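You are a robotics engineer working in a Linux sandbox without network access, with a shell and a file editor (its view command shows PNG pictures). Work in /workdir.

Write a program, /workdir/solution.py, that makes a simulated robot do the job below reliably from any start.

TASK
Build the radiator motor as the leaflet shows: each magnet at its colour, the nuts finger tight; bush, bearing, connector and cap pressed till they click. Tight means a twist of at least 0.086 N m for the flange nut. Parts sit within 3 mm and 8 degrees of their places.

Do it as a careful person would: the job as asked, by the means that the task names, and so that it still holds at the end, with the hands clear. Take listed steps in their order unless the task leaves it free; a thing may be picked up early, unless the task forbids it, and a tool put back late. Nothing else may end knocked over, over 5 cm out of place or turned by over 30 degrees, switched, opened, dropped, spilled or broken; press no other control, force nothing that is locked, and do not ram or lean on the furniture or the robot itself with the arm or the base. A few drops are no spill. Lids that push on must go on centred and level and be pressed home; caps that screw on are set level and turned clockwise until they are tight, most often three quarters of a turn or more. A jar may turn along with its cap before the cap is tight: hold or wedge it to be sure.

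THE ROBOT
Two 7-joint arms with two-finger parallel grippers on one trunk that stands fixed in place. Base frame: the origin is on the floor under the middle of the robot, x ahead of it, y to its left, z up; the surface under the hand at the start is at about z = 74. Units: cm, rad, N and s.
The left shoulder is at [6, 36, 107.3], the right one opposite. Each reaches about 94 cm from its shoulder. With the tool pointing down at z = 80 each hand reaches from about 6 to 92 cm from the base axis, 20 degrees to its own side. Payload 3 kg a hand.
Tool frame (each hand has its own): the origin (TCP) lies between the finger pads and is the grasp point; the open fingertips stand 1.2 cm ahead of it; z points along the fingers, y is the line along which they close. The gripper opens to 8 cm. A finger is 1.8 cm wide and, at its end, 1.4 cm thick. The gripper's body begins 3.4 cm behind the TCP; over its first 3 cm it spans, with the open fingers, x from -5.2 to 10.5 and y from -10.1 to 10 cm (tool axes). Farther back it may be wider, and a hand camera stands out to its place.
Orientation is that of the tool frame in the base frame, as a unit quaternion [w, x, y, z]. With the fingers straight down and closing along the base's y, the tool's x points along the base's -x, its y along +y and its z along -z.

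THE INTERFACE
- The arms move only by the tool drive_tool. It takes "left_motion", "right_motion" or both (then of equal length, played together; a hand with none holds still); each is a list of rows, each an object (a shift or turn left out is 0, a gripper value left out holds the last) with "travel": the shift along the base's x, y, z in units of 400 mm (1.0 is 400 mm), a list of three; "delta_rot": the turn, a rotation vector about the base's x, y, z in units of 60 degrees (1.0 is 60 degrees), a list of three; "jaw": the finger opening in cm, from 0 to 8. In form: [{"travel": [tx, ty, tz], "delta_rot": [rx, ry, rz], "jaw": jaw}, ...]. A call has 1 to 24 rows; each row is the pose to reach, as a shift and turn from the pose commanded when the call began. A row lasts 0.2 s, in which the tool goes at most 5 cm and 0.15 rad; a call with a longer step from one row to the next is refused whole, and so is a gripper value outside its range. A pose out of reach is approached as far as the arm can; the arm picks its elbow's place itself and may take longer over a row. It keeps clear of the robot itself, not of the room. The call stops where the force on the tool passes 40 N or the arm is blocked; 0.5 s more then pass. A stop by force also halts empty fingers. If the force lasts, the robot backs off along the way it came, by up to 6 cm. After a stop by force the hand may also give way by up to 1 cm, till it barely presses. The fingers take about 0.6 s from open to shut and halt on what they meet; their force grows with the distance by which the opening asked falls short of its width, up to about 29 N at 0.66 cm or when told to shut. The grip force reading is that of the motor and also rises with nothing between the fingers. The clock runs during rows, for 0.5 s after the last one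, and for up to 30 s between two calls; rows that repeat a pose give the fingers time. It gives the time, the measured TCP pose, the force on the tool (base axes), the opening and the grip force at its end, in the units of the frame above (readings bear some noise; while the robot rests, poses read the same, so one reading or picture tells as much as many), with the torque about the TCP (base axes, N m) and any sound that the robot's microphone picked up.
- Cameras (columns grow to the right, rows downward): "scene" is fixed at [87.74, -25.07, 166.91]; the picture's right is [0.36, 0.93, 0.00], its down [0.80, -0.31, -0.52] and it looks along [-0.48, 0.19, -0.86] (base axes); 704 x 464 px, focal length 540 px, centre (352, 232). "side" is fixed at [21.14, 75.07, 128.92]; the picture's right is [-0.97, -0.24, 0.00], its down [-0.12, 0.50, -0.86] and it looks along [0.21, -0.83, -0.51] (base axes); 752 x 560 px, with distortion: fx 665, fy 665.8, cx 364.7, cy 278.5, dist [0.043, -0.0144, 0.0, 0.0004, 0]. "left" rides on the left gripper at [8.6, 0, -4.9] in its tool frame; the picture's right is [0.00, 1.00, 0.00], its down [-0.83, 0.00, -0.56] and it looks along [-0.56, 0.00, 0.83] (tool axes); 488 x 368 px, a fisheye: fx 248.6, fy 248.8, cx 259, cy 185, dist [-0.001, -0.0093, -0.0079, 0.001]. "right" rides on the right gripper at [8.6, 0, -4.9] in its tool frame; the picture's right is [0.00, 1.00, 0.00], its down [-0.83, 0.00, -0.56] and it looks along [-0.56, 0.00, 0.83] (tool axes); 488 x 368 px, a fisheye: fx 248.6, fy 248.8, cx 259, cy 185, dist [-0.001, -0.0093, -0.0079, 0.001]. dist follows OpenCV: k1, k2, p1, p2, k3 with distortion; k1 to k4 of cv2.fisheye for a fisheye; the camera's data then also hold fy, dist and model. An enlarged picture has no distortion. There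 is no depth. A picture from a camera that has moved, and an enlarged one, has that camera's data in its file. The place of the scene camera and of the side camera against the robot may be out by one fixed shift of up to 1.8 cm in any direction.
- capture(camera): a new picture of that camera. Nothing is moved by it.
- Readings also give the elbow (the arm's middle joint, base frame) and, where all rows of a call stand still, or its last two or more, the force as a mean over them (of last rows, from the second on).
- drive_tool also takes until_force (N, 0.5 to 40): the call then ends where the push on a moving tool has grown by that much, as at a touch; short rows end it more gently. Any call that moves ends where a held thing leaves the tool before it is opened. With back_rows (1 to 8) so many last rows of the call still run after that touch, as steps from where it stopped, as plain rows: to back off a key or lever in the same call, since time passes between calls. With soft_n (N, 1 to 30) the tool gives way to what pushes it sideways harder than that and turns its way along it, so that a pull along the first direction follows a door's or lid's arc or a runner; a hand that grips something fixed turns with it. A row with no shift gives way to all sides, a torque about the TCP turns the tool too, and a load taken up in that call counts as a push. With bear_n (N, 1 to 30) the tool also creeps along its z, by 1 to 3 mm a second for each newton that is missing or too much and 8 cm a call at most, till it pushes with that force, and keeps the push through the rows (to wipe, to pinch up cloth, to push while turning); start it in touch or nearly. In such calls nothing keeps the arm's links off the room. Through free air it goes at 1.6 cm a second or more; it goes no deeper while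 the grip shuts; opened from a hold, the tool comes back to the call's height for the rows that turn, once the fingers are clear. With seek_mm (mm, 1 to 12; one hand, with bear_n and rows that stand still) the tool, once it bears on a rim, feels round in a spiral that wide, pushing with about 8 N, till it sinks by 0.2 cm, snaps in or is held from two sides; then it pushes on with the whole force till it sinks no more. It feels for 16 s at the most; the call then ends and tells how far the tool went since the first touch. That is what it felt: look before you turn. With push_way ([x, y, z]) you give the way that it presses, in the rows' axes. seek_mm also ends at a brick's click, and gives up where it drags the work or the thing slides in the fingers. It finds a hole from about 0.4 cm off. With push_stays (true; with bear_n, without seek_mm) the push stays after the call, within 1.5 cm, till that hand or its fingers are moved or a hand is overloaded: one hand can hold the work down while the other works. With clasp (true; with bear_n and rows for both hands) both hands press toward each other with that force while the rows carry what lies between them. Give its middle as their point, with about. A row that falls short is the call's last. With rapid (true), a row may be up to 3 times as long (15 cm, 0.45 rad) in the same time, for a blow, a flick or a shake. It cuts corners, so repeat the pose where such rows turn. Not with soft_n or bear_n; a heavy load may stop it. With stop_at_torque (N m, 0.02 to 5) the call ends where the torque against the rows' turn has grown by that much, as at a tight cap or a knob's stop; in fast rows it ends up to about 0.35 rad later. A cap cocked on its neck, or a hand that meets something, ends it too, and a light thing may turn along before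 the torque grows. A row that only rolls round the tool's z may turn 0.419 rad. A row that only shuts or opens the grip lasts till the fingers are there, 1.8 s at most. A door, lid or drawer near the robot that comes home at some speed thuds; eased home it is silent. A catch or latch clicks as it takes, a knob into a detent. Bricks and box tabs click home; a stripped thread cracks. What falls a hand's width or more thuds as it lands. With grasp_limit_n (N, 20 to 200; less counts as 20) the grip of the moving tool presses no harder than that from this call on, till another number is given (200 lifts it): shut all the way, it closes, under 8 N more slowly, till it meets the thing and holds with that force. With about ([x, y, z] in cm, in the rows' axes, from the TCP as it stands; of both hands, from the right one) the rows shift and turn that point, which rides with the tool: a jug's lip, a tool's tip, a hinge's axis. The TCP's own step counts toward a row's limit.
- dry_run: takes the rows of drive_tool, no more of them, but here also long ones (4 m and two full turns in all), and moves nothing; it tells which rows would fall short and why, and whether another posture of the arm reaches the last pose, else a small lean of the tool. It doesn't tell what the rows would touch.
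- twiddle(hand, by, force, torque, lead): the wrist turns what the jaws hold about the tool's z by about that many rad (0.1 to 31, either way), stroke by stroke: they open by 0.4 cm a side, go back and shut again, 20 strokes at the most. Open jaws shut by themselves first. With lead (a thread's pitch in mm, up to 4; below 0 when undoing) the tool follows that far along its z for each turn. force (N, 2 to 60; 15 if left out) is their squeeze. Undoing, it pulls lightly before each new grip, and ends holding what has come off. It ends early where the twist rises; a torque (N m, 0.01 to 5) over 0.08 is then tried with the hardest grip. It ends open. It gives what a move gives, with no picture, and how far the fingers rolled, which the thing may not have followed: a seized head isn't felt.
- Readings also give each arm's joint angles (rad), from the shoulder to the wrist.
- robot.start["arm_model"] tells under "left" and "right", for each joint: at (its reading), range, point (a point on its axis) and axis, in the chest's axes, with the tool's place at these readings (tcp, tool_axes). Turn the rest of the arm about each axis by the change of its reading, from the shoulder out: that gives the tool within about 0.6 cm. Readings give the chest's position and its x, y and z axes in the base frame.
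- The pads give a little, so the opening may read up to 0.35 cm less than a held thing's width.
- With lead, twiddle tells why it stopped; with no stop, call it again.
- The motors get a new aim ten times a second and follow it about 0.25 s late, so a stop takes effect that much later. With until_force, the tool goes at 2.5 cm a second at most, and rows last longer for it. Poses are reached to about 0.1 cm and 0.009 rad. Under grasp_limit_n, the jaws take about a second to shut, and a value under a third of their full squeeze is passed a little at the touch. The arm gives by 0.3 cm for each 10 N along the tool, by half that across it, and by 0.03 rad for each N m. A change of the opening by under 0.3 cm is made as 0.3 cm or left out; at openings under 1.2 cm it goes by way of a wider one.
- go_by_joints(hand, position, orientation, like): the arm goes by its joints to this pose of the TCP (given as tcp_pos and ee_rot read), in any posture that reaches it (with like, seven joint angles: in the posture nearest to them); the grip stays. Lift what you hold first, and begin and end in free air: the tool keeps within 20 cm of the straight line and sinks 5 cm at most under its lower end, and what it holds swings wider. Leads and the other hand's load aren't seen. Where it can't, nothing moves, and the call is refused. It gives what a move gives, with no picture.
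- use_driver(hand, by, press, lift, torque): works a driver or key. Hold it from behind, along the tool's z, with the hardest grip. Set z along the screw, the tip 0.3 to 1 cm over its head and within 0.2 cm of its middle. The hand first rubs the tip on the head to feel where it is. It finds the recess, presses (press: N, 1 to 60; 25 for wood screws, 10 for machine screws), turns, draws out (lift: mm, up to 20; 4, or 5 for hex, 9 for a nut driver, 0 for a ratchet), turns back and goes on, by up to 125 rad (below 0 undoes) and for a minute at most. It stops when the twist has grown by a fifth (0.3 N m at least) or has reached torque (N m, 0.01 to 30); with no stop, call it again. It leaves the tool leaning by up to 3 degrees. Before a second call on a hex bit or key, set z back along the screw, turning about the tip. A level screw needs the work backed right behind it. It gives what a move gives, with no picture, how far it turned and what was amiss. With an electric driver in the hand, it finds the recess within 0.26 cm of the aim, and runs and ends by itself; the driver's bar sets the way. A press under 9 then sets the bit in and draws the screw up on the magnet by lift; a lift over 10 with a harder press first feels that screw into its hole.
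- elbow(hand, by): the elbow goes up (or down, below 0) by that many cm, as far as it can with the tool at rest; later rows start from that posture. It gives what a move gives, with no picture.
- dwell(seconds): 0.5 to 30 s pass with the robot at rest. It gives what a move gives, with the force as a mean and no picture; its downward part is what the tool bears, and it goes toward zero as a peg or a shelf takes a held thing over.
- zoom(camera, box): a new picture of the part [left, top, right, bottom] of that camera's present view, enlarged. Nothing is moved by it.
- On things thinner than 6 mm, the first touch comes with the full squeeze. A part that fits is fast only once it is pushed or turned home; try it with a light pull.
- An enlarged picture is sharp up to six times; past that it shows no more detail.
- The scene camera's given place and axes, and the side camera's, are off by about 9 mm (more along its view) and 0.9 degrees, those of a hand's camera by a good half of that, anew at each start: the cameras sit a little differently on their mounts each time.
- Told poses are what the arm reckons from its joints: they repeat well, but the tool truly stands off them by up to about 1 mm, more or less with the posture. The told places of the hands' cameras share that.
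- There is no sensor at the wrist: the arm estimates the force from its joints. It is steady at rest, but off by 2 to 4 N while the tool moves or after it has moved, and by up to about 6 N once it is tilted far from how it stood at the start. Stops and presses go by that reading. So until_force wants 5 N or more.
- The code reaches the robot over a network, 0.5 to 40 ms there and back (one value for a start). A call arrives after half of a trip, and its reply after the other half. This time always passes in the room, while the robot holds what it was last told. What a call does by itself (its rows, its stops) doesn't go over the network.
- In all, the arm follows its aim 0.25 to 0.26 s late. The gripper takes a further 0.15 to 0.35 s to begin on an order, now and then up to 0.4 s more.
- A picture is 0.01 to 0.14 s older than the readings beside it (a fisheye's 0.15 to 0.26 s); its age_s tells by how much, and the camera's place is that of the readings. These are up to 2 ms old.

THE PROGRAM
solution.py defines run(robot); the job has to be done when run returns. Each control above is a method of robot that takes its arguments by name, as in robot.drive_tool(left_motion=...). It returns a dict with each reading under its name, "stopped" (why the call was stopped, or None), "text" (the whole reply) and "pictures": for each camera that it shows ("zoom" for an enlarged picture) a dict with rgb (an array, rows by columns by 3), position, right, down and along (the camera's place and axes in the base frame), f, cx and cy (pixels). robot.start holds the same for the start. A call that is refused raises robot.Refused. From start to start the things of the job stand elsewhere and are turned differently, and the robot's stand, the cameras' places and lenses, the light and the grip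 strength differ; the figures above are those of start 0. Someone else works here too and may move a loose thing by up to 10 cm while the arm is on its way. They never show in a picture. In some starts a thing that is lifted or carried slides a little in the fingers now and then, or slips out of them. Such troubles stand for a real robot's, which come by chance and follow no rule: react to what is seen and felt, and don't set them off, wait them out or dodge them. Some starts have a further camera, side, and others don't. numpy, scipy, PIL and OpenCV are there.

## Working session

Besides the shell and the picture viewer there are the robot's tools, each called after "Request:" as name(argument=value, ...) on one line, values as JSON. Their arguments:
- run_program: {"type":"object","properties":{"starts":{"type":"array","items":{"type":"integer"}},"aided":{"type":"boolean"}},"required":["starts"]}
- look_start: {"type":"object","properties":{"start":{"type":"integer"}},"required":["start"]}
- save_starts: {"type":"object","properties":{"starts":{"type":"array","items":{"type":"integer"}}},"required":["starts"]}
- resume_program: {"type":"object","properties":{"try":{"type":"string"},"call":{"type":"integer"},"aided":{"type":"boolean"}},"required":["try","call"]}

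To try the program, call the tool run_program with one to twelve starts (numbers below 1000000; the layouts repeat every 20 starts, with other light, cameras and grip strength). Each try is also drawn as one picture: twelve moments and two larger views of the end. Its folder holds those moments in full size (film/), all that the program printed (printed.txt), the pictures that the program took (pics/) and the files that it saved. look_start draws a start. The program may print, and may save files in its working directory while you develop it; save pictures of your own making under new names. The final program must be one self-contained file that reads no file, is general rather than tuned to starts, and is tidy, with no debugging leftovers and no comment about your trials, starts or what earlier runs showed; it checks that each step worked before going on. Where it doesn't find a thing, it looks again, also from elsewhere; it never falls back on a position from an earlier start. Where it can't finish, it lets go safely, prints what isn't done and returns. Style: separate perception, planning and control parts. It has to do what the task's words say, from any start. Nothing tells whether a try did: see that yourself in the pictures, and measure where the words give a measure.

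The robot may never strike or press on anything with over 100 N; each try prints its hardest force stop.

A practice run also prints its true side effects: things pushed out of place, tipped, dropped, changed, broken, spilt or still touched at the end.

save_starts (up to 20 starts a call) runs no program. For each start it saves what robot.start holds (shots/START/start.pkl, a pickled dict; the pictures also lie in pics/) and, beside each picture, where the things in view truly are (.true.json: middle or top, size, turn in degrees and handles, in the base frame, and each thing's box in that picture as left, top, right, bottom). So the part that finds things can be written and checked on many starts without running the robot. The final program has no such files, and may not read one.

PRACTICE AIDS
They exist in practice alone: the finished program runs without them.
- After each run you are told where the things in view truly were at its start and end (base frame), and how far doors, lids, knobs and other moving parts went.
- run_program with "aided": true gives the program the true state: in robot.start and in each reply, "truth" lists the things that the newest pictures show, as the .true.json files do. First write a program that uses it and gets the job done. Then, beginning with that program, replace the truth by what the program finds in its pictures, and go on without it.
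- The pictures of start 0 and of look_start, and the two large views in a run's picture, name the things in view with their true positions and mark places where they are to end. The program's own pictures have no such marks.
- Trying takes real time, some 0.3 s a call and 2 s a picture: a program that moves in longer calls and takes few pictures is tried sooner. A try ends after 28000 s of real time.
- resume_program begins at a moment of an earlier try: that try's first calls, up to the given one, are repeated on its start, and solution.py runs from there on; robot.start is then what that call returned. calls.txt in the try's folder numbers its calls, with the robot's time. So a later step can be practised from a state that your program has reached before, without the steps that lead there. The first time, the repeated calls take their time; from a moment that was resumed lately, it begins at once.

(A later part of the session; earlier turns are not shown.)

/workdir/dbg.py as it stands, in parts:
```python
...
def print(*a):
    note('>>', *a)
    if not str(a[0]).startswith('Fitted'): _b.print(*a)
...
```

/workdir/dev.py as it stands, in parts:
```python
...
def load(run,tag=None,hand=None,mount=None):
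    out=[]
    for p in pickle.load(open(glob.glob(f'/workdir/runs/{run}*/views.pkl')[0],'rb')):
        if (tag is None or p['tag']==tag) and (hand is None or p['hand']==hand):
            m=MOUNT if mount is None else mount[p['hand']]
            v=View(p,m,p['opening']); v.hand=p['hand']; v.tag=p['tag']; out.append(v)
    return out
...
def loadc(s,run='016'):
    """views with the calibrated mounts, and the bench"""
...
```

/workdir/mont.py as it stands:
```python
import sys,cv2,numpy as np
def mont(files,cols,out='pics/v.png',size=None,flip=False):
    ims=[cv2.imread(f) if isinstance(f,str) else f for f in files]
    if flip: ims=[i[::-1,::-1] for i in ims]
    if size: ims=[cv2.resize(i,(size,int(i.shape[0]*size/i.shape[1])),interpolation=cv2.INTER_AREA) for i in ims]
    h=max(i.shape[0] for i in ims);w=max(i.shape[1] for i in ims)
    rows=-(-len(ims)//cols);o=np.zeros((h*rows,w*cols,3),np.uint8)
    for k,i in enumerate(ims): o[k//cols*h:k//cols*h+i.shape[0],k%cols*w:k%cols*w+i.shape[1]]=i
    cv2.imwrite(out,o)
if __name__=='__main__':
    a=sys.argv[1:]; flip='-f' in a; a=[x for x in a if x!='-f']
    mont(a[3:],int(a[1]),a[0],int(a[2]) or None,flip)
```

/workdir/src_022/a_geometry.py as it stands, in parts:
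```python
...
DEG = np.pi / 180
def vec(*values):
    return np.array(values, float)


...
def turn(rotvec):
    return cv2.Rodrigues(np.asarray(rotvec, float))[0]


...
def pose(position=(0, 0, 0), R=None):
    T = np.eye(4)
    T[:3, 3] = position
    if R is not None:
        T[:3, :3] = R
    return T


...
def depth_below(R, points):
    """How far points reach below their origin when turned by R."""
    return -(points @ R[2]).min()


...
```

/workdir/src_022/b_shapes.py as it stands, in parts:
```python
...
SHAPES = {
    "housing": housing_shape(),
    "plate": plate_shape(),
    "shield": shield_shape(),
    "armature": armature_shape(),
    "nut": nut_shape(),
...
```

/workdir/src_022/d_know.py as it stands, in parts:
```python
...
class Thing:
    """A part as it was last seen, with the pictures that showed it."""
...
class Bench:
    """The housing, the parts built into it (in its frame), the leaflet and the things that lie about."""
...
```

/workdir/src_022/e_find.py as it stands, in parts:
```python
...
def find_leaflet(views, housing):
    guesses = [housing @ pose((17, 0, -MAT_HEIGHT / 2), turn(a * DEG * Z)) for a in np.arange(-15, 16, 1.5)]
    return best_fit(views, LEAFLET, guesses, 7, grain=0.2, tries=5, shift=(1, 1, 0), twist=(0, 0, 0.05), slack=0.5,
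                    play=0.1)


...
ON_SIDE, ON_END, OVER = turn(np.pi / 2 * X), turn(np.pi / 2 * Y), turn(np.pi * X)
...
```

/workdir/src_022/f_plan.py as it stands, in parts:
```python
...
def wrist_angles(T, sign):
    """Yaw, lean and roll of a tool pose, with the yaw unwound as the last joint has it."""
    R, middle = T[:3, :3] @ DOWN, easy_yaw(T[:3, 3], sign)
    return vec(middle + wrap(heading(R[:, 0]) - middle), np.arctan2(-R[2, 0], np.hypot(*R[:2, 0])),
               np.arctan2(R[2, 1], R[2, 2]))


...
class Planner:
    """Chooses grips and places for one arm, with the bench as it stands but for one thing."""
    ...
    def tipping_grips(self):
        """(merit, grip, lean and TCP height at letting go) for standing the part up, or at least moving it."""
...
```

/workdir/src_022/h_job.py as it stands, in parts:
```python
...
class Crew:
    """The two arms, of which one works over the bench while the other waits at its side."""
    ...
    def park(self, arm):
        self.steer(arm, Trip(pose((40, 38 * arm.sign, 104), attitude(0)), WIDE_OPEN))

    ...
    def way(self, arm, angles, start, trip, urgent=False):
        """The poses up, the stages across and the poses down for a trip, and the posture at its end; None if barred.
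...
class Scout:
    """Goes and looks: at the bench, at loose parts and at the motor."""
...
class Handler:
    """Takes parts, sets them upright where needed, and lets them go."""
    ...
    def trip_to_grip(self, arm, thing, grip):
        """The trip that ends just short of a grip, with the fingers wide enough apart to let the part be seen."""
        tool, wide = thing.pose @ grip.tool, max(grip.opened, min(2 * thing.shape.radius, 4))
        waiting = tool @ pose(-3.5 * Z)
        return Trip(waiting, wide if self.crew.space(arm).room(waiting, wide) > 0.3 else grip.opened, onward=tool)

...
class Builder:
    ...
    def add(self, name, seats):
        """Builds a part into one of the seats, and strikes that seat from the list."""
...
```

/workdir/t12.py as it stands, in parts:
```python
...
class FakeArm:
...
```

View /workdir/runs/022_start102/film.png

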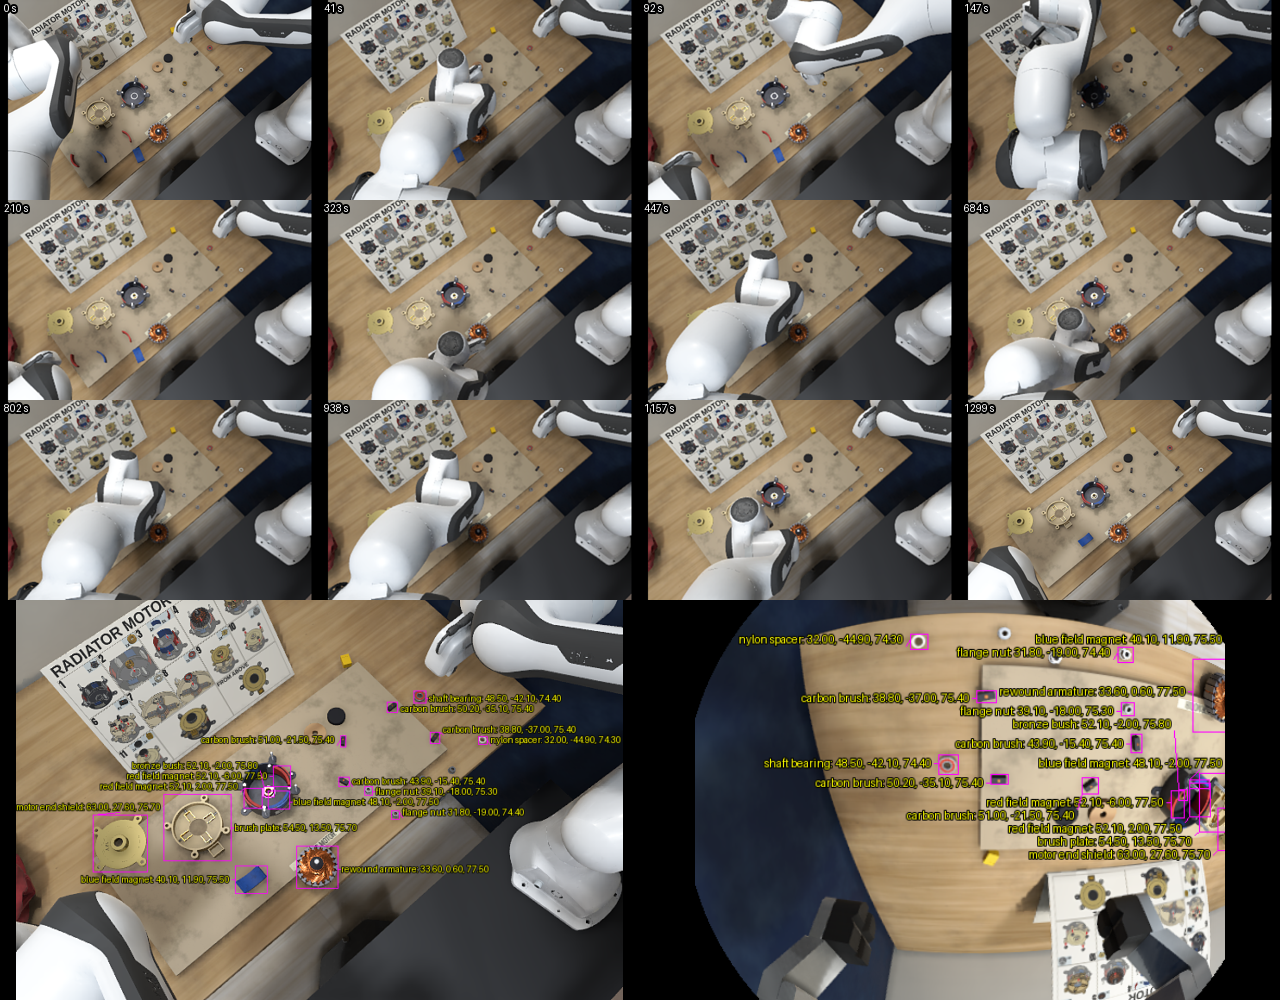

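```bash
cd /workdir && cat > t23.py <<'E'
import sys; sys.argv=sys.argv[:1]
from t12 import *
import dev
dev.note=lambda *a:None
s=22
V,H=loadc(s); b=Bench(H,find_leaflet([V[0],V[5]],H).pose)
b.loose=[t for t in (Thing(*a) for a in pickle.load(open(f'cache/loose{s}.pkl','rb'))) if 'magnet' not in t.name]
crew=Crew.__new__(Crew); crew.arms=[FakeArm('left'),FakeArm('right')]; crew.bench=crew.busy=None
for a in crew.arms: crew.park(a)
crew.bench=b; arm=crew.arms[0]; hd=Handler(crew,Scout(crew))
for R0,nm in ((ON_END,'back'),(ON_END.T,'arch')):
  for p in ((40,12),(42,22)):
    for yaw in range(0,180,30):
        R=turn(yaw*DEG*Z)@R0; sh=SHAPES['magnet']
        T=pose(vec(*p,H[2,3]+depth_below(R,sh.points))-(R@sh.middle)*(1,1,0),R); t=Thing('blue magnet',T)
        t0=time.time(); opts=[o for o in Planner(b,t,1).tipping_grips() if o[0]>-5]; t1=time.time(); out=[]; seen=set()
        for o in opts:
            ang=tuple((wrist_angles(T@o[1].tool,1)/DEG).round()[:2].astype(int).tolist())
            if ang in seen: continue
            seen.add(ang)
            w=crew.way(arm,arm.angles,arm.tool,hd.trip_to_grip(arm,t,o[1]))
            out.append(f'{ang}{o[0]:.1f}/{o[2]/DEG:.0f}:'+('-' if w is None else f'j3 {w[-1][2]:.1f} j6 {w[-1][5]:.1f} j7 {w[-1][6]:.1f}'))
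        print(nm,p,yaw,round(t1-t0,1),round(time.time()-t1,1),' | '.join(out))
E
export OMP_NUM_THREADS=1; python3 t23.py
```

```text
back (40, 12) 0 0.5 0.4 (0, -24)0.7/56:- | (0, -28)0.3/52:- | (-180, -24)-0.2/56:j3 -0.3 j6 0.8 j7 -3.0
back (40, 12) 30 0.5 0.7 (30, -28)1.3/56:- | (30, -24)1.1/56:- | (30, -32)1.1/52:- | (-150, 48)0.9/-36:j3 0.1 j6 0.9 j7 -0.3 | (30, 48)0.3/-32:j3 0.0 j6 1.1 j7 0.3 | (-150, 40)0.1/-40:j3 0.1 j6 0.7 j7 -0.3 | (-150, -24)-0.1/56:j3 -0.3 j6 0.7 j7 -2.8 | (30, 40)-0.7/-40:j3 0.0 j6 0.9 j7 0.4
back (40, 12) 60 0.5 0.3 (-120, -28)1.4/56:j3 -0.4 j6 0.7 j7 -2.7 | (-120, -24)1.2/56:j3 -0.3 j6 0.6 j7 -2.6 | (-120, -32)1.2/52:j3 -0.5 j6 0.8 j7 -2.8 | (60, 48)0.7/-36:j3 0.0 j6 0.9 j7 0.3 | (60, 40)0.1/-40:j3 0.0 j6 0.8 j7 0.4 | (-120, 40)-1.8/-40:j3 0.1 j6 0.9 j7 -0.4
back (40, 12) 90 0.5 0.2 (-90, -28)1.4/56:j3 -0.4 j6 0.5 j7 -2.6 | (-90, -24)1.3/56:j3 -0.3 j6 0.4 j7 -2.5 | (-90, -32)1.2/52:j3 -0.5 j6 0.6 j7 -2.6 | (-90, 40)-0.6/-40:j3 0.1 j6 1.0 j7 -0.3
back (40, 12) 120 0.4 0.2 (-60, -28)1.4/56:j3 -0.3 j6 0.4 j7 -2.6 | (-60, -24)1.3/56:j3 -0.3 j6 0.3 j7 -2.5 | (-60, -32)1.2/52:j3 -0.4 j6 0.5 j7 -2.6
back (40, 12) 150 0.5 1.5 (-30, -28)1.3/56:- | (-30, -24)1.2/56:j3 0.9 j6 0.4 j7 1.9 | (-30, -32)1.1/52:- | (-210, 48)0.9/-36:- | (-210, -24)0.7/56:j3 -0.3 j6 0.8 j7 -3.3 | (-210, -28)0.6/52:j3 -0.3 j6 0.9 j7 -3.3 | (-30, 48)0.5/-32:j3 0.0 j6 1.3 j7 0.1 | (-30, 40)0.3/-40:j3 0.0 j6 1.2 j7 0.1 | (-210, -32)0.1/48:j3 -0.4 j6 1.0 j7 -3.3 | (-210, 40)0.0/-40:-
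back (42, 22) 0 0.4 0.9 (-180, -28)1.3/56:j3 -0.5 j6 0.9 j7 -3.2 | (0, 48)1.2/-36:j3 -0.1 j6 1.3 j7 0.1 | (-180, -24)1.1/56:j3 -0.4 j6 0.8 j7 -3.2 | (0, -28)1.1/56:- | (-180, -32)1.0/52:j3 -0.5 j6 1.0 j7 -3.2 | (0, -24)1.0/56:- | (0, -32)0.9/52:- | (-180, 48)0.7/-36:j3 -0.0 j6 0.8 j7 -0.0 | (0, 40)0.3/-40:j3 -0.1 j6 1.1 j7 0.1 | (-180, 40)-0.2/-40:j3 -0.0 j6 0.6 j7 -0.1
back (42, 22) 30 0.4 0.9 (-150, -28)1.3/56:j3 -0.5 j6 0.9 j7 -3.0 | (30, -28)1.3/56:- | (-150, -24)1.2/56:j3 -0.5 j6 0.7 j7 -3.0 | (30, -24)1.1/56:- | (-150, -32)1.1/52:j3 -0.0 j6 0.8 j7 -2.9 | (30, -32)1.1/52:- | (30, 48)0.7/-36:j3 -0.1 j6 1.2 j7 0.2 | (-150, 48)0.4/-36:j3 0.0 j6 0.8 j7 -0.2 | (-150, 40)0.2/-40:j3 -0.0 j6 0.6 j7 -0.2 | (30, 40)0.2/-40:j3 -0.1 j6 1.0 j7 0.2
back (42, 22) 60 0.4 0.8 (-120, -28)1.4/56:j3 0.0 j6 0.6 j7 -2.7 | (-120, -24)1.2/56:j3 -0.5 j6 0.7 j7 -2.8 | (60, -28)1.2/56:- | (-120, -32)1.2/52:j3 -0.0 j6 0.7 j7 -2.8 | (-120, 48)1.1/-36:j3 0.0 j6 0.9 j7 -0.3 | (60, -24)1.1/56:- | (60, 48)1.0/-36:j3 -0.1 j6 1.0 j7 0.3 | (60, -32)0.3/56:- | (-120, 40)0.3/-40:j3 -0.0 j6 0.7 j7 -0.3 | (60, 40)0.1/-40:j3 -0.1 j6 0.9 j7 0.3
back (42, 22) 90 0.4 0.3 (-90, -28)1.4/56:j3 0.0 j6 0.5 j7 -2.7 | (-90, -24)1.3/56:j3 -0.5 j6 0.6 j7 -2.6 | (-90, -32)1.2/52:j3 -0.0 j6 0.5 j7 -2.7 | (-90, 48)0.8/-36:j3 0.0 j6 1.0 j7 -0.3 | (-90, 40)0.3/-40:j3 -0.0 j6 0.9 j7 -0.3
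back (42, 22) 120 0.4 0.3 (-60, -28)1.3/56:j3 -0.5 j6 0.5 j7 -2.6 | (-60, -24)1.2/56:j3 -0.4 j6 0.4 j7 -2.5 | (-60, -32)1.0/52:j3 0.0 j6 0.4 j7 -2.8 | (-60, 48)0.8/-32:j3 -0.0 j6 1.2 j7 -0.2 | (-60, 40)-0.1/-40:j3 -0.0 j6 1.0 j7 -0.2
back (42, 22) 150 0.4 1.0 (-30, -28)1.1/56:j3 -0.5 j6 0.3 j7 -2.5 | (-30, -24)1.0/56:j3 -0.4 j6 0.2 j7 -2.5 | (-30, -32)0.9/52:j3 -0.4 j6 0.4 j7 -2.7 | (-30, 48)0.8/-32:j3 -0.0 j6 1.3 j7 -0.1 | (-210, 48)0.0/-36:- | (-30, 40)0.0/-40:j3 -0.0 j6 1.1 j7 -0.1 | (-210, -24)-0.2/56:j3 -0.4 j6 0.7 j7 -3.4 | (-210, 40)-0.3/-40:-
arch (40, 12) 0 0.7 0.3 (0, -24)-1.0/56:- | (0, -28)-1.2/52:-
arch (40, 12) 30 0.7 0.5 (30, -28)0.1/56:- | (30, -24)-0.2/56:- | (-150, 40)-1.3/-40:j3 0.1 j6 0.7 j7 -0.3 | (30, 40)-1.8/-40:j3 0.0 j6 0.9 j7 0.4 | (-150, -24)-4.4/56:j3 -0.3 j6 0.7 j7 -2.8
arch (40, 12) 60 0.6 0.2 (-120, -28)0.3/56:j3 -0.4 j6 0.7 j7 -2.7 | (-120, -24)-0.0/56:j3 -0.3 j6 0.6 j7 -2.6 | (60, 40)-1.4/-40:j3 0.0 j6 0.8 j7 0.4 | (-120, 40)-4.0/-40:j3 0.1 j6 0.8 j7 -0.4
arch (40, 12) 90 0.7 0.2 (-90, -28)0.3/56:j3 -0.4 j6 0.5 j7 -2.6 | (-90, -24)-0.0/56:j3 -0.3 j6 0.4 j7 -2.5 | (-90, 40)-1.5/-40:j3 0.1 j6 1.0 j7 -0.3
arch (40, 12) 120 0.7 0.1 (-60, -28)0.3/56:j3 -0.3 j6 0.4 j7 -2.6 | (-60, -24)-0.0/56:j3 -0.3 j6 0.3 j7 -2.5
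arch (40, 12) 150 0.6 0.9 (-30, -28)0.2/56:- | (-30, -24)-0.1/56:j3 0.9 j6 0.4 j7 1.9 | (-210, -24)-0.6/56:j3 -0.3 j6 0.8 j7 -3.3 | (-210, -28)-0.7/52:j3 -0.3 j6 0.9 j7 -3.3 | (-30, 40)-1.2/-40:j3 0.0 j6 1.2 j7 0.1 | (-210, 40)-1.4/-40:-
arch (42, 22) 0 0.6 0.6 (-180, -28)0.1/56:j3 -0.5 j6 0.9 j7 -3.2 | (0, -28)-0.0/56:- | (-180, -24)-0.2/56:j3 -0.4 j6 0.8 j7 -3.2 | (0, -24)-0.3/56:- | (0, 40)-1.2/-40:j3 -0.1 j6 1.1 j7 0.1 | (-180, 40)-1.7/-40:j3 -0.0 j6 0.6 j7 -0.1
arch (42, 22) 30 0.6 0.5 (-150, -28)0.2/56:j3 -0.5 j6 0.9 j7 -3.0 | (30, -28)0.2/56:- | (-150, -24)-0.1/56:j3 -0.5 j6 0.7 j7 -3.0 | (30, -24)-0.1/56:- | (-150, 40)-1.3/-40:j3 -0.0 j6 0.6 j7 -0.2 | (30, 40)-1.3/-40:j3 -0.1 j6 1.0 j7 0.2
arch (42, 22) 60 0.6 0.5 (-120, -28)0.3/56:j3 0.0 j6 0.6 j7 -2.7 | (60, -28)0.1/56:- | (-120, -24)-0.1/56:j3 -0.5 j6 0.7 j7 -2.8 | (60, -24)-0.2/56:- | (-120, 40)-1.2/-40:j3 -0.0 j6 0.7 j7 -0.3 | (60, 40)-1.3/-40:j3 -0.1 j6 0.8 j7 0.3
arch (42, 22) 90 0.6 0.2 (-90, -28)0.3/56:j3 0.0 j6 0.5 j7 -2.7 | (-90, -24)-0.0/56:j3 -0.5 j6 0.6 j7 -2.6 | (-90, 40)-1.2/-40:j3 -0.0 j6 0.9 j7 -0.3
arch (42, 22) 120 0.6 0.2 (-60, -28)0.2/56:j3 0.1 j6 0.3 j7 -2.8 | (-60, -24)-0.1/56:j3 -0.4 j6 0.4 j7 -2.5 | (-60, 40)-1.2/-40:j3 -0.0 j6 1.0 j7 -0.2
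arch (42, 22) 150 0.6 0.4 (-30, -28)-0.1/56:j3 -0.5 j6 0.3 j7 -2.5 | (-30, -24)-0.3/56:j3 -0.4 j6 0.2 j7 -2.5 | (-30, 40)-1.4/-40:j3 -0.0 j6 1.1 j7 -0.1 | (-210, 40)-1.7/-40:-
```

```bash
cd /workdir && for s in 76 87 100 101 106; do echo "== $s"; grep -n ">>" runs/022_start$s/notes.txt | grep -v Fitted | cut -c1-120; grep -c Fitted runs/022_start$s/notes.txt; grep "CHECK \(cap\|connector\|nut\|bearing\|bush\)" runs/022_start$s/notes.txt | cut -c1-110; grep "pushed\|shoved\|leap\|searching\|cpu" runs/022_start$s/notes.txt | cut -c1-140; grep -n "force" runs/022_start$s/replies.txt | grep -i "stopped" | grep -v "until_force" | cut -c1-200 | head -3; done
```

```text
== 76
78:[221 v60] >> The red magnet has to be taken again: the left arm was stopped: stopped in row 9 (left hand): the held t
20
[129 v45] CHECK bush [ 0.04  0.03  0.02 -0.87 -0.95  0.02] 0.63
[666 v146] CHECK bearing [ 0.02 -0.05  0.02  0.44 -0.13  0.  ] 0.76
[744 v158] CHECK nut [-0.04 -0.06 -0.01 -2.33  1.22 44.44] 0.59
[788 v164] CHECK nut [-0.07 -0.02  0.01 -0.35  2.08 -1.75] 0.53
[830 v170] CHECK nut [ 0.01 -0.09  0.06 -0.98 -0.28 45.67] 0.64
[880 v178] CHECK nut [-0.11  0.02  0.1   0.24  1.24 47.58] 0.53
[913 v184] CHECK cap [ 0.02 -0.01  0.13  0.14  0.72 -0.  ] 0.64
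[990 v196] CHECK connector [-0.03  0.04 -0.09  0.32  1.43 -0.67] 0.75
[991 v196] cpu 200 t 2002.4 MB 417
242:stopped in row 12 (left hand): the force on the tool changed by as much as was asked; the commanded pose now lies on the row's line, as far along as the tool got
507:stopped in row 12 (right hand): the force on the tool changed by as much as was asked; the commanded pose now lies on the row's line, as far along as the tool got
1457:stopped in row 8 (right hand): the force on the tool changed by as much as was asked; the commanded pose now lies on the row's line, as far along as the tool got
== 87
261:[703 v149] >> The nut has to be taken again: the nut is not where it was.
20
[107 v35] CHECK bush [ 0.   -0.03  0.09 -0.71 -0.36  0.01] 0.69
[565 v126] CHECK bearing [-0.   -0.02  0.02  0.56 -0.11  0.  ] 0.78
[649 v140] CHECK nut [-0.02 -0.01  0.02 -0.79  0.19 -8.97] 0.62
[692 v146] CHECK nut [-0.04 -0.02  0.07  0.48 -0.51 55.18] 0.71
[790 v163] CHECK nut [ -0.02  -0.04   0.07  -0.26  -0.76 -12.8 ] 0.68
[858 v172] CHECK nut [-0.03  0.01  0.01  0.91  1.3  -6.49] 0.58
[885 v178] CHECK cap [ 0.01  0.04  0.09 -0.8   0.23  0.01] 0.73
[991 v194] CHECK connector [-0.05 -0.1  -0.02 -0.93  0.36  0.12] 0.71
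[994 v194] cpu 217 t 2031.5 MB 384
263:stopped in row 12 (left hand): the force on the tool changed by as much as was asked; the commanded pose now lies on the row's line, as far along as the tool got
528:stopped in row 13 (right hand): the force on the tool changed by as much as was asked; the commanded pose now lies on the row's line, as far along as the tool got
1279:stopped in row 8 (right hand): the force on the tool changed by as much as was asked; the commanded pose now lies on the row's line, as far along as the tool got
== 100
127:[367 v85] >> The brush did not go in: the left arm was stopped: stopped in row 7 (left hand): the held thing left th
186:[515 v113] >> The brush has to be taken again: the right arm was stopped: stopped in row 9 (right hand): the held th
204:[560 v122] >> The spacer has to be taken again: the right arm was stopped: stopped in row 5 (right hand): the held t
210:[576 v125] >> The spacer did not go in: the right arm was stopped: stopped in row 4 (right hand): the held thing lef
20
[108 v37] CHECK bush [-0.01 -0.11  0.19 -3.36 -2.13 -0.37] 0.59
[651 v139] CHECK bearing [-0.04 -0.01  0.06  0.1  -0.53  0.  ] 0.78
[723 v151] CHECK nut [-0.06 -0.01  0.05 -0.36 -0.76 49.04] 0.65
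[780 v160] CHECK nut [-0.01  0.02 -0.01  0.41  0.41 -1.53] 0.6
[852 v171] CHECK nut [-0.    0.01  0.02 -0.2  -0.37 42.97] 0.67
[917 v180] CHECK nut [-0.04 -0.    0.02 -1.43  1.39 -7.29] 0.56
[950 v186] CHECK cap [ 0.09 -0.    0.11 -0.09  1.15 -0.03] 0.62
[1040 v202] CHECK connector [ 0.01  0.03 -0.07  0.9  -0.16  0.64] 0.73
[950 v186] searching connector 2
[959 v188] searching connector 2
[1041 v202] cpu 236 t 2087.1 MB 377
221:stopped in row 13 (left hand): the force on the tool changed by as much as was asked; the commanded pose now lies on the row's line, as far along as the tool got
527:stopped in row 13 (right hand): the force on the tool changed by as much as was asked; the commanded pose now lies on the row's line, as far along as the tool got
1240:stopped in row 7 (right hand): the force on the tool changed by as much as was asked; the commanded pose now lies on the row's line, as far along as the tool got
== 101
273:[735 v161] >> The nut did not go in: the right arm was stopped: stopped in row 4 (right hand): the held thing left t
368:[1017 v201] >> The nut has to be taken again: the right arm was stopped: stopped in row 6 (right hand): the held thi
376:[1036 v204] >> The nut has to be taken again: the right arm was stopped: stopped in row 13 (right hand): the held th
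413:[1132 v222] >> The connector has to be taken again: the fingers met something on their way down.
20
[114 v46] CHECK bush [-0.02 -0.05  0.16 -1.05 -0.85 -0.05] 0.59
[593 v137] CHECK bearing [-0.07  0.01  0.01  0.11  0.13  0.  ] 0.7
[660 v149] CHECK nut [ -0.04   0.01   0.06   0.94  -0.29 -13.11] 0.53
[699 v155] CHECK nut [-0.05  0.01  0.04  0.53 -0.08 -3.47] 0.55
[779 v167] CHECK nut [ 0.   -0.02 -0.03 -0.39  0.14 14.56] 0.48
[1082 v212] CHECK nut [ 0.03  0.01 -0.02 -0.6  -1.46 47.56] 0.66
[1115 v218] CHECK cap [ 0.05  0.04  0.08 -1.1   0.4   0.02] 0.68
[1207 v235] CHECK connector [ 0.    0.04 -0.08  0.85  1.18  0.61] 0.71
[1209 v235] cpu 258 t 2324.7 MB 380
242:stopped in row 13 (left hand): the force on the tool changed by as much as was asked; the commanded pose now lies on the row's line, as far along as the tool got
507:stopped in row 12 (right hand): the force on the tool changed by as much as was asked; the commanded pose now lies on the row's line, as far along as the tool got
1196:stopped in row 8 (right hand): the force on the tool changed by as much as was asked; the commanded pose now lies on the row's line, as far along as the tool got
== 106
25:[94 v40] >> The bush has to be taken again: the bush is not where it was.
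187:[491 v121] >> The brush does not sit right yet.
20
[150 v51] CHECK bush [ 0.05 -0.06  0.16 -1.08 -3.22 -0.22] 0.59
[632 v145] CHECK bearing [-0.02 -0.   -0.05  0.56 -0.08 -0.01] 0.75
[700 v157] CHECK nut [-0.03 -0.01  0.12  3.55  0.18 -3.5 ] 0.56
[742 v163] CHECK nut [ 0.01  0.07 -0.05  3.19  0.16 47.65] 0.76
[784 v169] CHECK nut [ 0.02 -0.   -0.02 -0.14 -0.39 43.55] 0.72
[823 v175] CHECK nut [ 0.04 -0.02  0.06  1.17  0.36 -8.46] 0.6
[855 v181] CHECK cap [ 0.04 -0.    0.09  0.1   1.08 -0.01] 0.66
[908 v190] CHECK connector [-0.01  0.05 -0.08  0.42  1.36 -0.95] 0.73
[909 v190] cpu 206 t 1918.7 MB 375
253:stopped in row 12 (left hand): the force on the tool changed by as much as was asked; the commanded pose now lies on the row's line, as far along as the tool got
573:stopped in row 12 (right hand): the force on the tool changed by as much as was asked; the commanded pose now lies on the row's line, as far along as the tool got
1846:stopped in row 7 (right hand): the force on the tool changed by as much as was asked; the commanded pose now lies on the row's line, as far along as the tool got
```

```bash
cd /workdir && grep -v "no way" runs/022_start101/notes.txt | sed -n '/^\[699 /,/^\[1082 /p' | grep -v "twiddle\|motor \|drift" | cut -c1-175; echo; grep -v "no way" runs/022_start101/notes.txt | sed -n '/^\[1115 /,$p' | grep -v "twiddle\|motor \|drift" | cut -c1-175
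```

```text
[699 v155] CHECK nut [-0.05  0.01  0.04  0.53 -0.08 -3.47] 0.55
[699 v155] >> Fitted: nut.
[703 v157] found nut [ 30.4 -24.   75.5] t0 0.65;
[703 v157] top nut [ 30.43 -24.04  75.01   0.     0.    -4.22] 0
[705 v157] stand up 1.72 1.21 [55.78 16.   -0.  ] [ 35.   -20.24  76.78] [60. 16.  0.]
[708 v158] two nut [ 30.44 -24.04  75.01   0.     0.    -4.13] [ 0.01 -0.   -0.01  0.    0.    0.09] 0.76
[711 v158] at grasp [ 0.03 -0.04 -0.05] [-1.7  0.   2.6] [55.87 16.   -0.  ]
[713 v158] shut 1.12 20.0 [-1.6 -0.1  2.6]
[717 v158] put down [ 0.02  0.03 -0.  ] [-1.8 -0.2  2.2]
[724 v160] found nut [ 35.1 -20.   75.5] t0 0.65;
[724 v160] top nut [ 35.13 -20.    75.01   0.     0.    -0.28] 0
[728 v161] two nut [ 35.14 -19.99  75.     0.     0.    -0.25] [ 0.01  0.   -0.    0.    0.    0.02] 0.75
[730 v161] at grasp [-0.04  0.01 -0.06] [-0.9 -2.6  2.5] [59.75 -0.    0.  ]
[732 v161] shut 1.12 33.0 [-1.  -2.6  2.5]
[735 v161] >> The nut did not go in: the right arm was stopped: stopped in row 4 (right hand): the held thing left the tool; the commanded pose is now the measured one.
[739 v163] found nut [ 37.7 -18.   75.5] t0 0.63;
[739 v163] top nut [ 37.68 -18.04  75.02   0.     0.     0.7 ] 0
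[743 v164] two nut [ 37.69 -18.06  75.     0.     0.     0.74] [ 0.02 -0.02 -0.01  0.    0.    0.04] 0.73
[749 v164] at grasp [-0.07  0.02 -0.01] [-1.8 -1.7  2.7] [60.74 -0.    0.  ]
[751 v164] shut 1.12 20.9 [-0.3 -1.   1.5]
[756 v165] held [-0.04  0.04  0.01] [ 0.78 -0.03  0.19] 0.85
[762 v166] down 0 [ 0.05 -0.01  0.7 ] [ 0.8 -1.   2.1] 1.12
[779 v167] CHECK nut [ 0.   -0.02 -0.03 -0.39  0.14 14.56] 0.48
[779 v167] >> Fitted: nut.
[784 v169] found nut [ 30.  -38.8  74.8] t106 0.39;
[784 v169] top nut [ 30.12 -38.33  74.93 105.39  -8.43  -6.78] 106
[786 v169] stand up -8.68 1.56 [80.57 40.   -0.  ] [ 39.31 -31.75  76.87] [60. 48.  0.]
[789 v170] two nut [ 30.08 -38.33  74.91 105.2   -8.65  -6.8 ] [-0.04 -0.03  0.01 -0.17 -0.13  0.16] 0.67
[793 v170] at grasp [-0.08 -0.    0.02] [-0.3 -1.9  1.6] [80.31 40.17 -0.16]
[795 v170] shut 1.48 33.4 [-1.2 -1.9  1.7]
[799 v170] put down [0.01 0.02 0.03] [-1.8 -1.5  0.3]
[806 v172] found nut [ 39.1 -32.   75.7] t94 0.44;
[806 v172] top nut [ 39.35 -31.65  75.74  91.47 -23.   -21.74] 94
[808 v172] stand up -3.87 1.56 [ 61.69 -16.     0.  ] [ 39.55 -31.33  77.64] [60. 56.  0.]
[811 v173] two nut [ 39.42 -31.57  75.79  75.71 -74.19  21.51] [ 0.02  0.04 -0.11 10.07 -6.68 59.76] 0.7
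[813 v173] stand up -7.66 1.56 [60.93  8.   -0.  ] [ 39.48 -31.46  76.68] [60. 20.  0.]
[817 v174] two nut [ 39.42 -31.56  75.78  75.39 -74.03  21.64] [-0.   -0.   -0.   -0.18  0.29  0.11] 0.69
[819 v174] at grasp [0.01 0.04 0.05] [-1.7 -2.   2.3] [60.88  8.35 -0.1 ]
[821 v174] shut 1.48 32.7 [-1.6 -1.9  2.4]
[825 v174] put down [ 0.03 -0.01  0.06] [-1.4 -1.7  1.3]
[832 v176] found nut [ 39.1 -32.2  75.7] t102 0.59;
[832 v176] top nut [ 39.3  -31.81  75.82  99.45 -24.07 -19.93] 102
[834 v176] stand up -7.64 1.56 [62.59  8.   -0.  ] [ 39.47 -31.47  76.65] [60. 20.  0.]
[837 v177] two nut [ 39.31 -31.8   75.74 102.32 -24.84 -19.27] [ 0.   -0.07  0.    2.98  0.09  0.14] 0.69
[841 v177] at grasp [-0.01 -0.05  0.07] [-2.6 -1.3  1.8] [62.61  5.02 -0.16]
[843 v177] shut 1.48 32.4 [-1.5  1.4  2.2]
[847 v177] put down [-0.03 -0.04  0.03] [ 0.9 -2.6  1.6]
[854 v179] found nut [ 39.  -32.2  75.7] t102 0.58;
[854 v179] top nut [ 39.21 -31.87  75.82  99.23 -25.74 -21.16] 102
[856 v179] stand up -7.64 1.56 [60.78  8.   -0.  ] [ 39.47 -31.48  76.65] [60. 20.  0.]
[859 v180] two nut [ 39.23 -31.86  75.78 102.12 -26.78 -20.86] [ 0.01 -0.05 -0.    3.03 -0.29  0.06] 0.68
[863 v180] at grasp [-0.   -0.04  0.02] [-1.6 -3.6  2. ] [60.48  4.97  0.01]
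[865 v180] shut 1.48 32.6 [-0.8 -3.2  1.7]
[869 v180] put down [ 0.03  0.03 -0.  ] [-0.1 -3.1  3.4]
[876 v182] found nut [ 39.1 -32.1  75.7] t102 0.60;
[876 v182] top nut [ 39.29 -31.77  75.81  99.29 -26.28 -21.53] 102
[878 v182] stand up -7.64 1.56 [60.22  8.   -0.  ] [ 39.47 -31.47  76.66] [60. 20.  0.]
[881 v183] two nut [ 39.3  -31.75  75.82 102.06 -26.99 -20.93] [ 0.   -0.   -0.02  2.86  0.09  0.04] 0.7
[884 v183] at grasp [-0.02 -0.04 -0.07] [-0.4 -2.7  2. ] [60.28  5.14 -0.06]
[886 v183] shut 1.48 32.9 [-0.3 -2.8  2. ]
[890 v183] put down [-0.03  0.04  0.03] [ 1.1 -1.8  0.7]
[895 v183] swung right [12.0, -34.4, 139.39] [ 0.21 -0.07  0.04  2.73 -0.35  0.76 -0.5 ] [-0.04 -0.    0.04  0.    0.01  0.   -0.  ] [0.06 0.  ]
[898 v185] found nut [ 39.  -32.2  75.7] t102 0.59;
[898 v185] top nut [ 39.19 -31.79  75.82  99.11 -26.39 -21.71] 102
[900 v185] stand up -7.64 1.56 [60.03  8.   -0.  ] [ 39.47 -31.47  76.65] [60. 20.  0.]
[903 v186] two nut [ 39.2  -31.78  75.77 101.94 -27.18 -21.1 ] [-0.   -0.04 -0.    2.93  0.05  0.08] 0.68
[905 v186] at grasp [-0.05  0.02  0.02] [-0.6 -1.4  1. ] [60.04  5.07 -0.08]
[907 v186] shut 1.48 32.9 [-0.4 -1.6  1. ]
[911 v186] put down [-0.02  0.06 -0.05] [-0.2 -3.2  2.1]
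[918 v188] found nut [ 39.  -32.2  75.7] t105 0.68;
[918 v188] top nut [ 39.2  -31.78  75.85 102.61 -26.29 -20.55] 105
[920 v188] stand up -7.66 1.56 [60.96  8.   -0.  ] [ 39.47 -31.48  76.62] [60. 20.  0.]
[923 v189] two nut [ 39.21 -31.79  75.8  102.11 -26.28 -20.31] [ 0.01 -0.05  0.02 -0.46  0.17  0.25] 0.68
[926 v189] at grasp [ 0.01 -0.    0.06] [-0.6 -1.9  1.9] [61.02  8.46 -0.29]
[928 v189] shut 1.48 33.3 [-0.3 -1.6  2. ]
[932 v189] put down [-0.01 -0.02 -0.01] [-1.3 -1.8  2.1]
[939 v191] found nut [ 39.  -32.1  75.7] t105 0.69;
[939 v191] top nut [ 39.23 -31.73  75.85 102.58 -26.79 -20.8 ] 105
[941 v191] stand up -7.66 1.56 [60.51  8.   -0.  ] [ 39.47 -31.48  76.62] [60. 20.  0.]
[944 v192] two nut [ 39.23 -31.74  75.79 102.08 -26.79 -20.73] [ 0.01 -0.05  0.02 -0.47  0.04  0.17] 0.69
[949 v192] at grasp [-0.    0.   -0.03] [ 0.2 -1.8  2.6] [60.49  8.47 -0.18]
[951 v192] shut 1.48 33.1 [ 0.8 -2.2  3.1]
[955 v192] put down [ 0.08 -0.01  0.01] [-1.  -2.   2.5]
[962 v194] found nut [ 39.1 -32.2  75.7] t105 0.69;
[962 v194] top nut [ 39.32 -31.79  75.85 102.38 -26.3  -20.51] 105
[964 v194] stand up -7.66 1.56 [60.98  8.   -0.  ] [ 39.47 -31.48  76.62] [60. 20.  0.]
[967 v195] two nut [ 39.32 -31.79  75.83 102.09 -26.39 -20.47] [-0.   -0.02  0.   -0.25 -0.02  0.14] 0.7
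[969 v195] at grasp [0.01 0.02 0.02] [-1.2 -2.   2.1] [60.91  8.25 -0.13]
[971 v195] shut 1.48 32.4 [-1.4 -1.8  2.3]
[975 v195] put down [-0.01 -0.01  0.04] [ 0.9 -0.3  3.3]
[982 v197] found nut [ 39.1 -32.1  75.7] t105 0.69;
[982 v197] top nut [ 39.29 -31.74  75.85 102.64 -25.99 -20.26] 105
[984 v197] stand up -7.66 1.56 [61.34  8.   -0.  ] [ 39.47 -31.48  76.63] [60. 20.  0.]
[987 v198] two nut [ 39.28 -31.75  75.72 102.22 -25.85 -20.09] [-0.   -0.12  0.04 -0.42  0.18  0.11] 0.7
[990 v198] at grasp [-0.04 -0.01 -0.01] [ 0.8 -0.6  3.4] [61.46  8.42 -0.15]
[992 v198] shut 1.48 32.5 [-0.6 -1.2  2.1]
[996 v198] put down [ 0.02 -0.01  0.01] [-2.  -2.   1.8]
[1003 v200] found nut [ 39.1 -32.1  75.7] t102 0.60;
[1003 v200] top nut [ 39.29 -31.77  75.82  73.06 -72.07  21.05] 102
[1005 v200] stand up -7.64 1.56 [60.  8. -0.] [ 39.47 -31.47  76.65] [60. 20.  0.]
[1008 v201] two nut [ 39.3  -31.76  75.76  74.73 -74.52  21.14] [-0.05 -0.04  0.    1.53 -2.41  0.7 ] 0.69
[1012 v201] at grasp [-0.03  0.01 -0.01] [-0.9 -1.1  4. ] [59.86  5.15 -0.71]
[1014 v201] shut 1.48 32.6 [ 0.2 -1.2  2.9]
[1017 v201] >> The nut has to be taken again: the right arm was stopped: stopped in row 6 (right hand): the held thing left the tool; the commanded pose is now the measured on
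[1020 v201] swung right [11.39, -34.59, 139.5] [ 0.16 -0.08  0.06  2.76 -0.37  0.74 -0.52] [-0.05  0.    0.06 -0.    0.01 -0.    0.  ] [0.02 0.  ]
[1023 v203] found nut [ 38.5 -32.8  75.4] t179 0.73;
[1023 v203] top nut [  38.51  -32.85   75.87 -165.98  -68.91    2.27] 179
[1025 v203] stand up -9.94 1.56 [104.32 -27.99   1.66] [ 39.84 -30.84  76.66] [60. 44.  0.]
[1028 v204] two nut [  38.51  -32.84   75.86 -160.67  -78.66   -0.42] [ 0.   -0.    0.01  0.04  1.86 -7.09] 0.72
[1032 v204] at grasp [ 0.04  0.   -0.03] [-0.3  1.1  1.5] [112.27 -29.05  -0.22]
[1034 v204] shut 1.36 33.2 [0.3 0.7 1.4]
[1036 v204] >> The nut has to be taken again: the right arm was stopped: stopped in row 13 (right hand): the held thing left the tool; the commanded pose is now the measured o
[1040 v206] found nut [ 42.7 -25.2  75.5] t0 0.76;
[1044 v208] found nut [ 42.7 -25.2  75.5] t0 0.63;
[1044 v208] top nut [ 42.71 -25.23  75.01   0.     0.    -9.08] 0
[1048 v209] two nut [ 42.72 -25.23  75.     0.     0.    -8.46] [ 0.01 -0.   -0.01  0.    0.    0.62] 0.74
[1051 v209] at grasp [ 0.02  0.01 -0.03] [-0.6 -1.   1.9] [51.54 -0.    0.  ]
[1053 v209] shut 1.12 33.2 [-1.  -2.1  0.7]
[1058 v210] held [0.   0.03 0.02] [ 0.12  0.35 -0.22] 0.77
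[1064 v211] down 0 [-0.01 -0.    0.62] [-1.  -0.4  2.6] 1.12

[1115 v218] CHECK cap [ 0.05  0.04  0.08 -1.1   0.4   0.02] 0.68
[1115 v218] >> Fitted: cap.
[1120 v220] puzzle [26.38 -8.06 75.02] 2.8
[1120 v220] found connector [ 24.8 -10.5  74.8] t90 0.81;
[1121 v221] top connector [ 23.88 -11.49  74.86 -37.87  85.55  35.74] 92
[1123 v221] stand up 0.77 1.97 [226.65 -24.     0.85] [ 34.39 -11.61  77.18] [150.  52.   0.]
[1127 v222] two connector [ 23.9  -11.49  74.78 -36.88  84.22  36.35] [ 0.08 -0.01  0.01  0.1  -1.62  0.37] 0.81
[1131 v222] blocked [ 0.03  0.04 -1.23] [-1.2 -3.4  5.2]
[1132 v222] >> The connector has to be taken again: the fingers met something on their way down.
[1139 v224] puzzle [26.74 -7.93 75.02] 2.3
[1139 v224] found connector [ 26.9 -12.7  74.8] t90 0.76;
[1140 v225] top connector [  27.79  -11.77   74.76   99.5    41.06 -102.97] 88
[1142 v225] stand up -7.76 2.6 [134.31   0.     1.74] [ 35.1  -12.02  76.54] [90. -0.  0.]
[1145 v226] two connector [ 25.94 -13.59  74.72 -33.97  85.17  35.46] [  0.11   0.01   2.6  179.87  -0.56  -3.12] 0.78
[1147 v226] stand up 0.72 1.97 [224.79 -24.    -0.99] [ 34.32 -11.57  77.2 ] [150.  52.   0.]
[1151 v227] two connector [ 25.96 -13.61  74.77 -34.38  85.05  34.81] [-0.04 -0.02  0.    0.13  0.11 -0.67] 0.8
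[1153 v227] at grasp [ 0.03 -0.05  0.04] [-0.7 -1.8  3.2] [224.36 -24.11  -0.25]
[1155 v227] shut 1.92 33.5 [-0.8 -1.4  3.4]
[1159 v227] put down [-0.    0.02 -0.01] [-3.7 -1.6  2.7]
[1165 v228] found connector [ 34.8 -11.8  76.3] t0 0.84;
[1166 v229] top connector [ 34.78 -11.77  75.01   0.     0.   149.35] 0
[1170 v230] two connector [ 34.77 -11.79  74.99   0.     0.   149.29] [-0.01  0.03 -0.03  0.    0.   -0.06] 0.84
[1173 v230] at grasp [ 0.01 -0.04 -0.04] [-2.  -0.5  2.8] [149.29  -0.     0.  ]
[1175 v230] shut 1.92 33.2 [-1.  -1.3  2. ]
[1180 v231] held [-0.08  0.01  0.04] [-0.06 -0.76 -0.37] 0.78
[1186 v232] down 0 [-0.07  0.04  0.79] [-1.6 -0.8  1.2] 1.92
[1188 v233] held [-0.02 -0.    0.01] [0.15 0.06 0.17] 0.75
[1192 v234] down 1 [-0.02  0.02  0.76] [-1.5 -1.   2.6] 1.92
[1195 v234] down 2 [ 0.02 -0.01  0.74] [ 0.1 -2.6  3.9] 1.92
[1201 v234] down 3 [0.06 0.02 0.34] [ 0.5 -2.9  3.2] 1.92
[1202 v234] press 12 [0.17 0.   0.33] [ 0.4 -4.6 12.5] 0
[1203 v234] press 21 [ 0.18  0.03 -0.16] [-3.  -5.  19.3] 1
[1207 v235] CHECK connector [ 0.    0.04 -0.08  0.85  1.18  0.61] 0.71
[1207 v235] >> Fitted: connector.
[1208 v235] swung right [15.79, -26.39, 136.9] [0.77 0.18 0.01 2.44 0.   0.52 0.77] [-0.    0.    0.01 -0.   -0.   -0.    0.  ] [0.02 0.  ]
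[1209 v235] cpu 258 t 2324.7 MB 380
```

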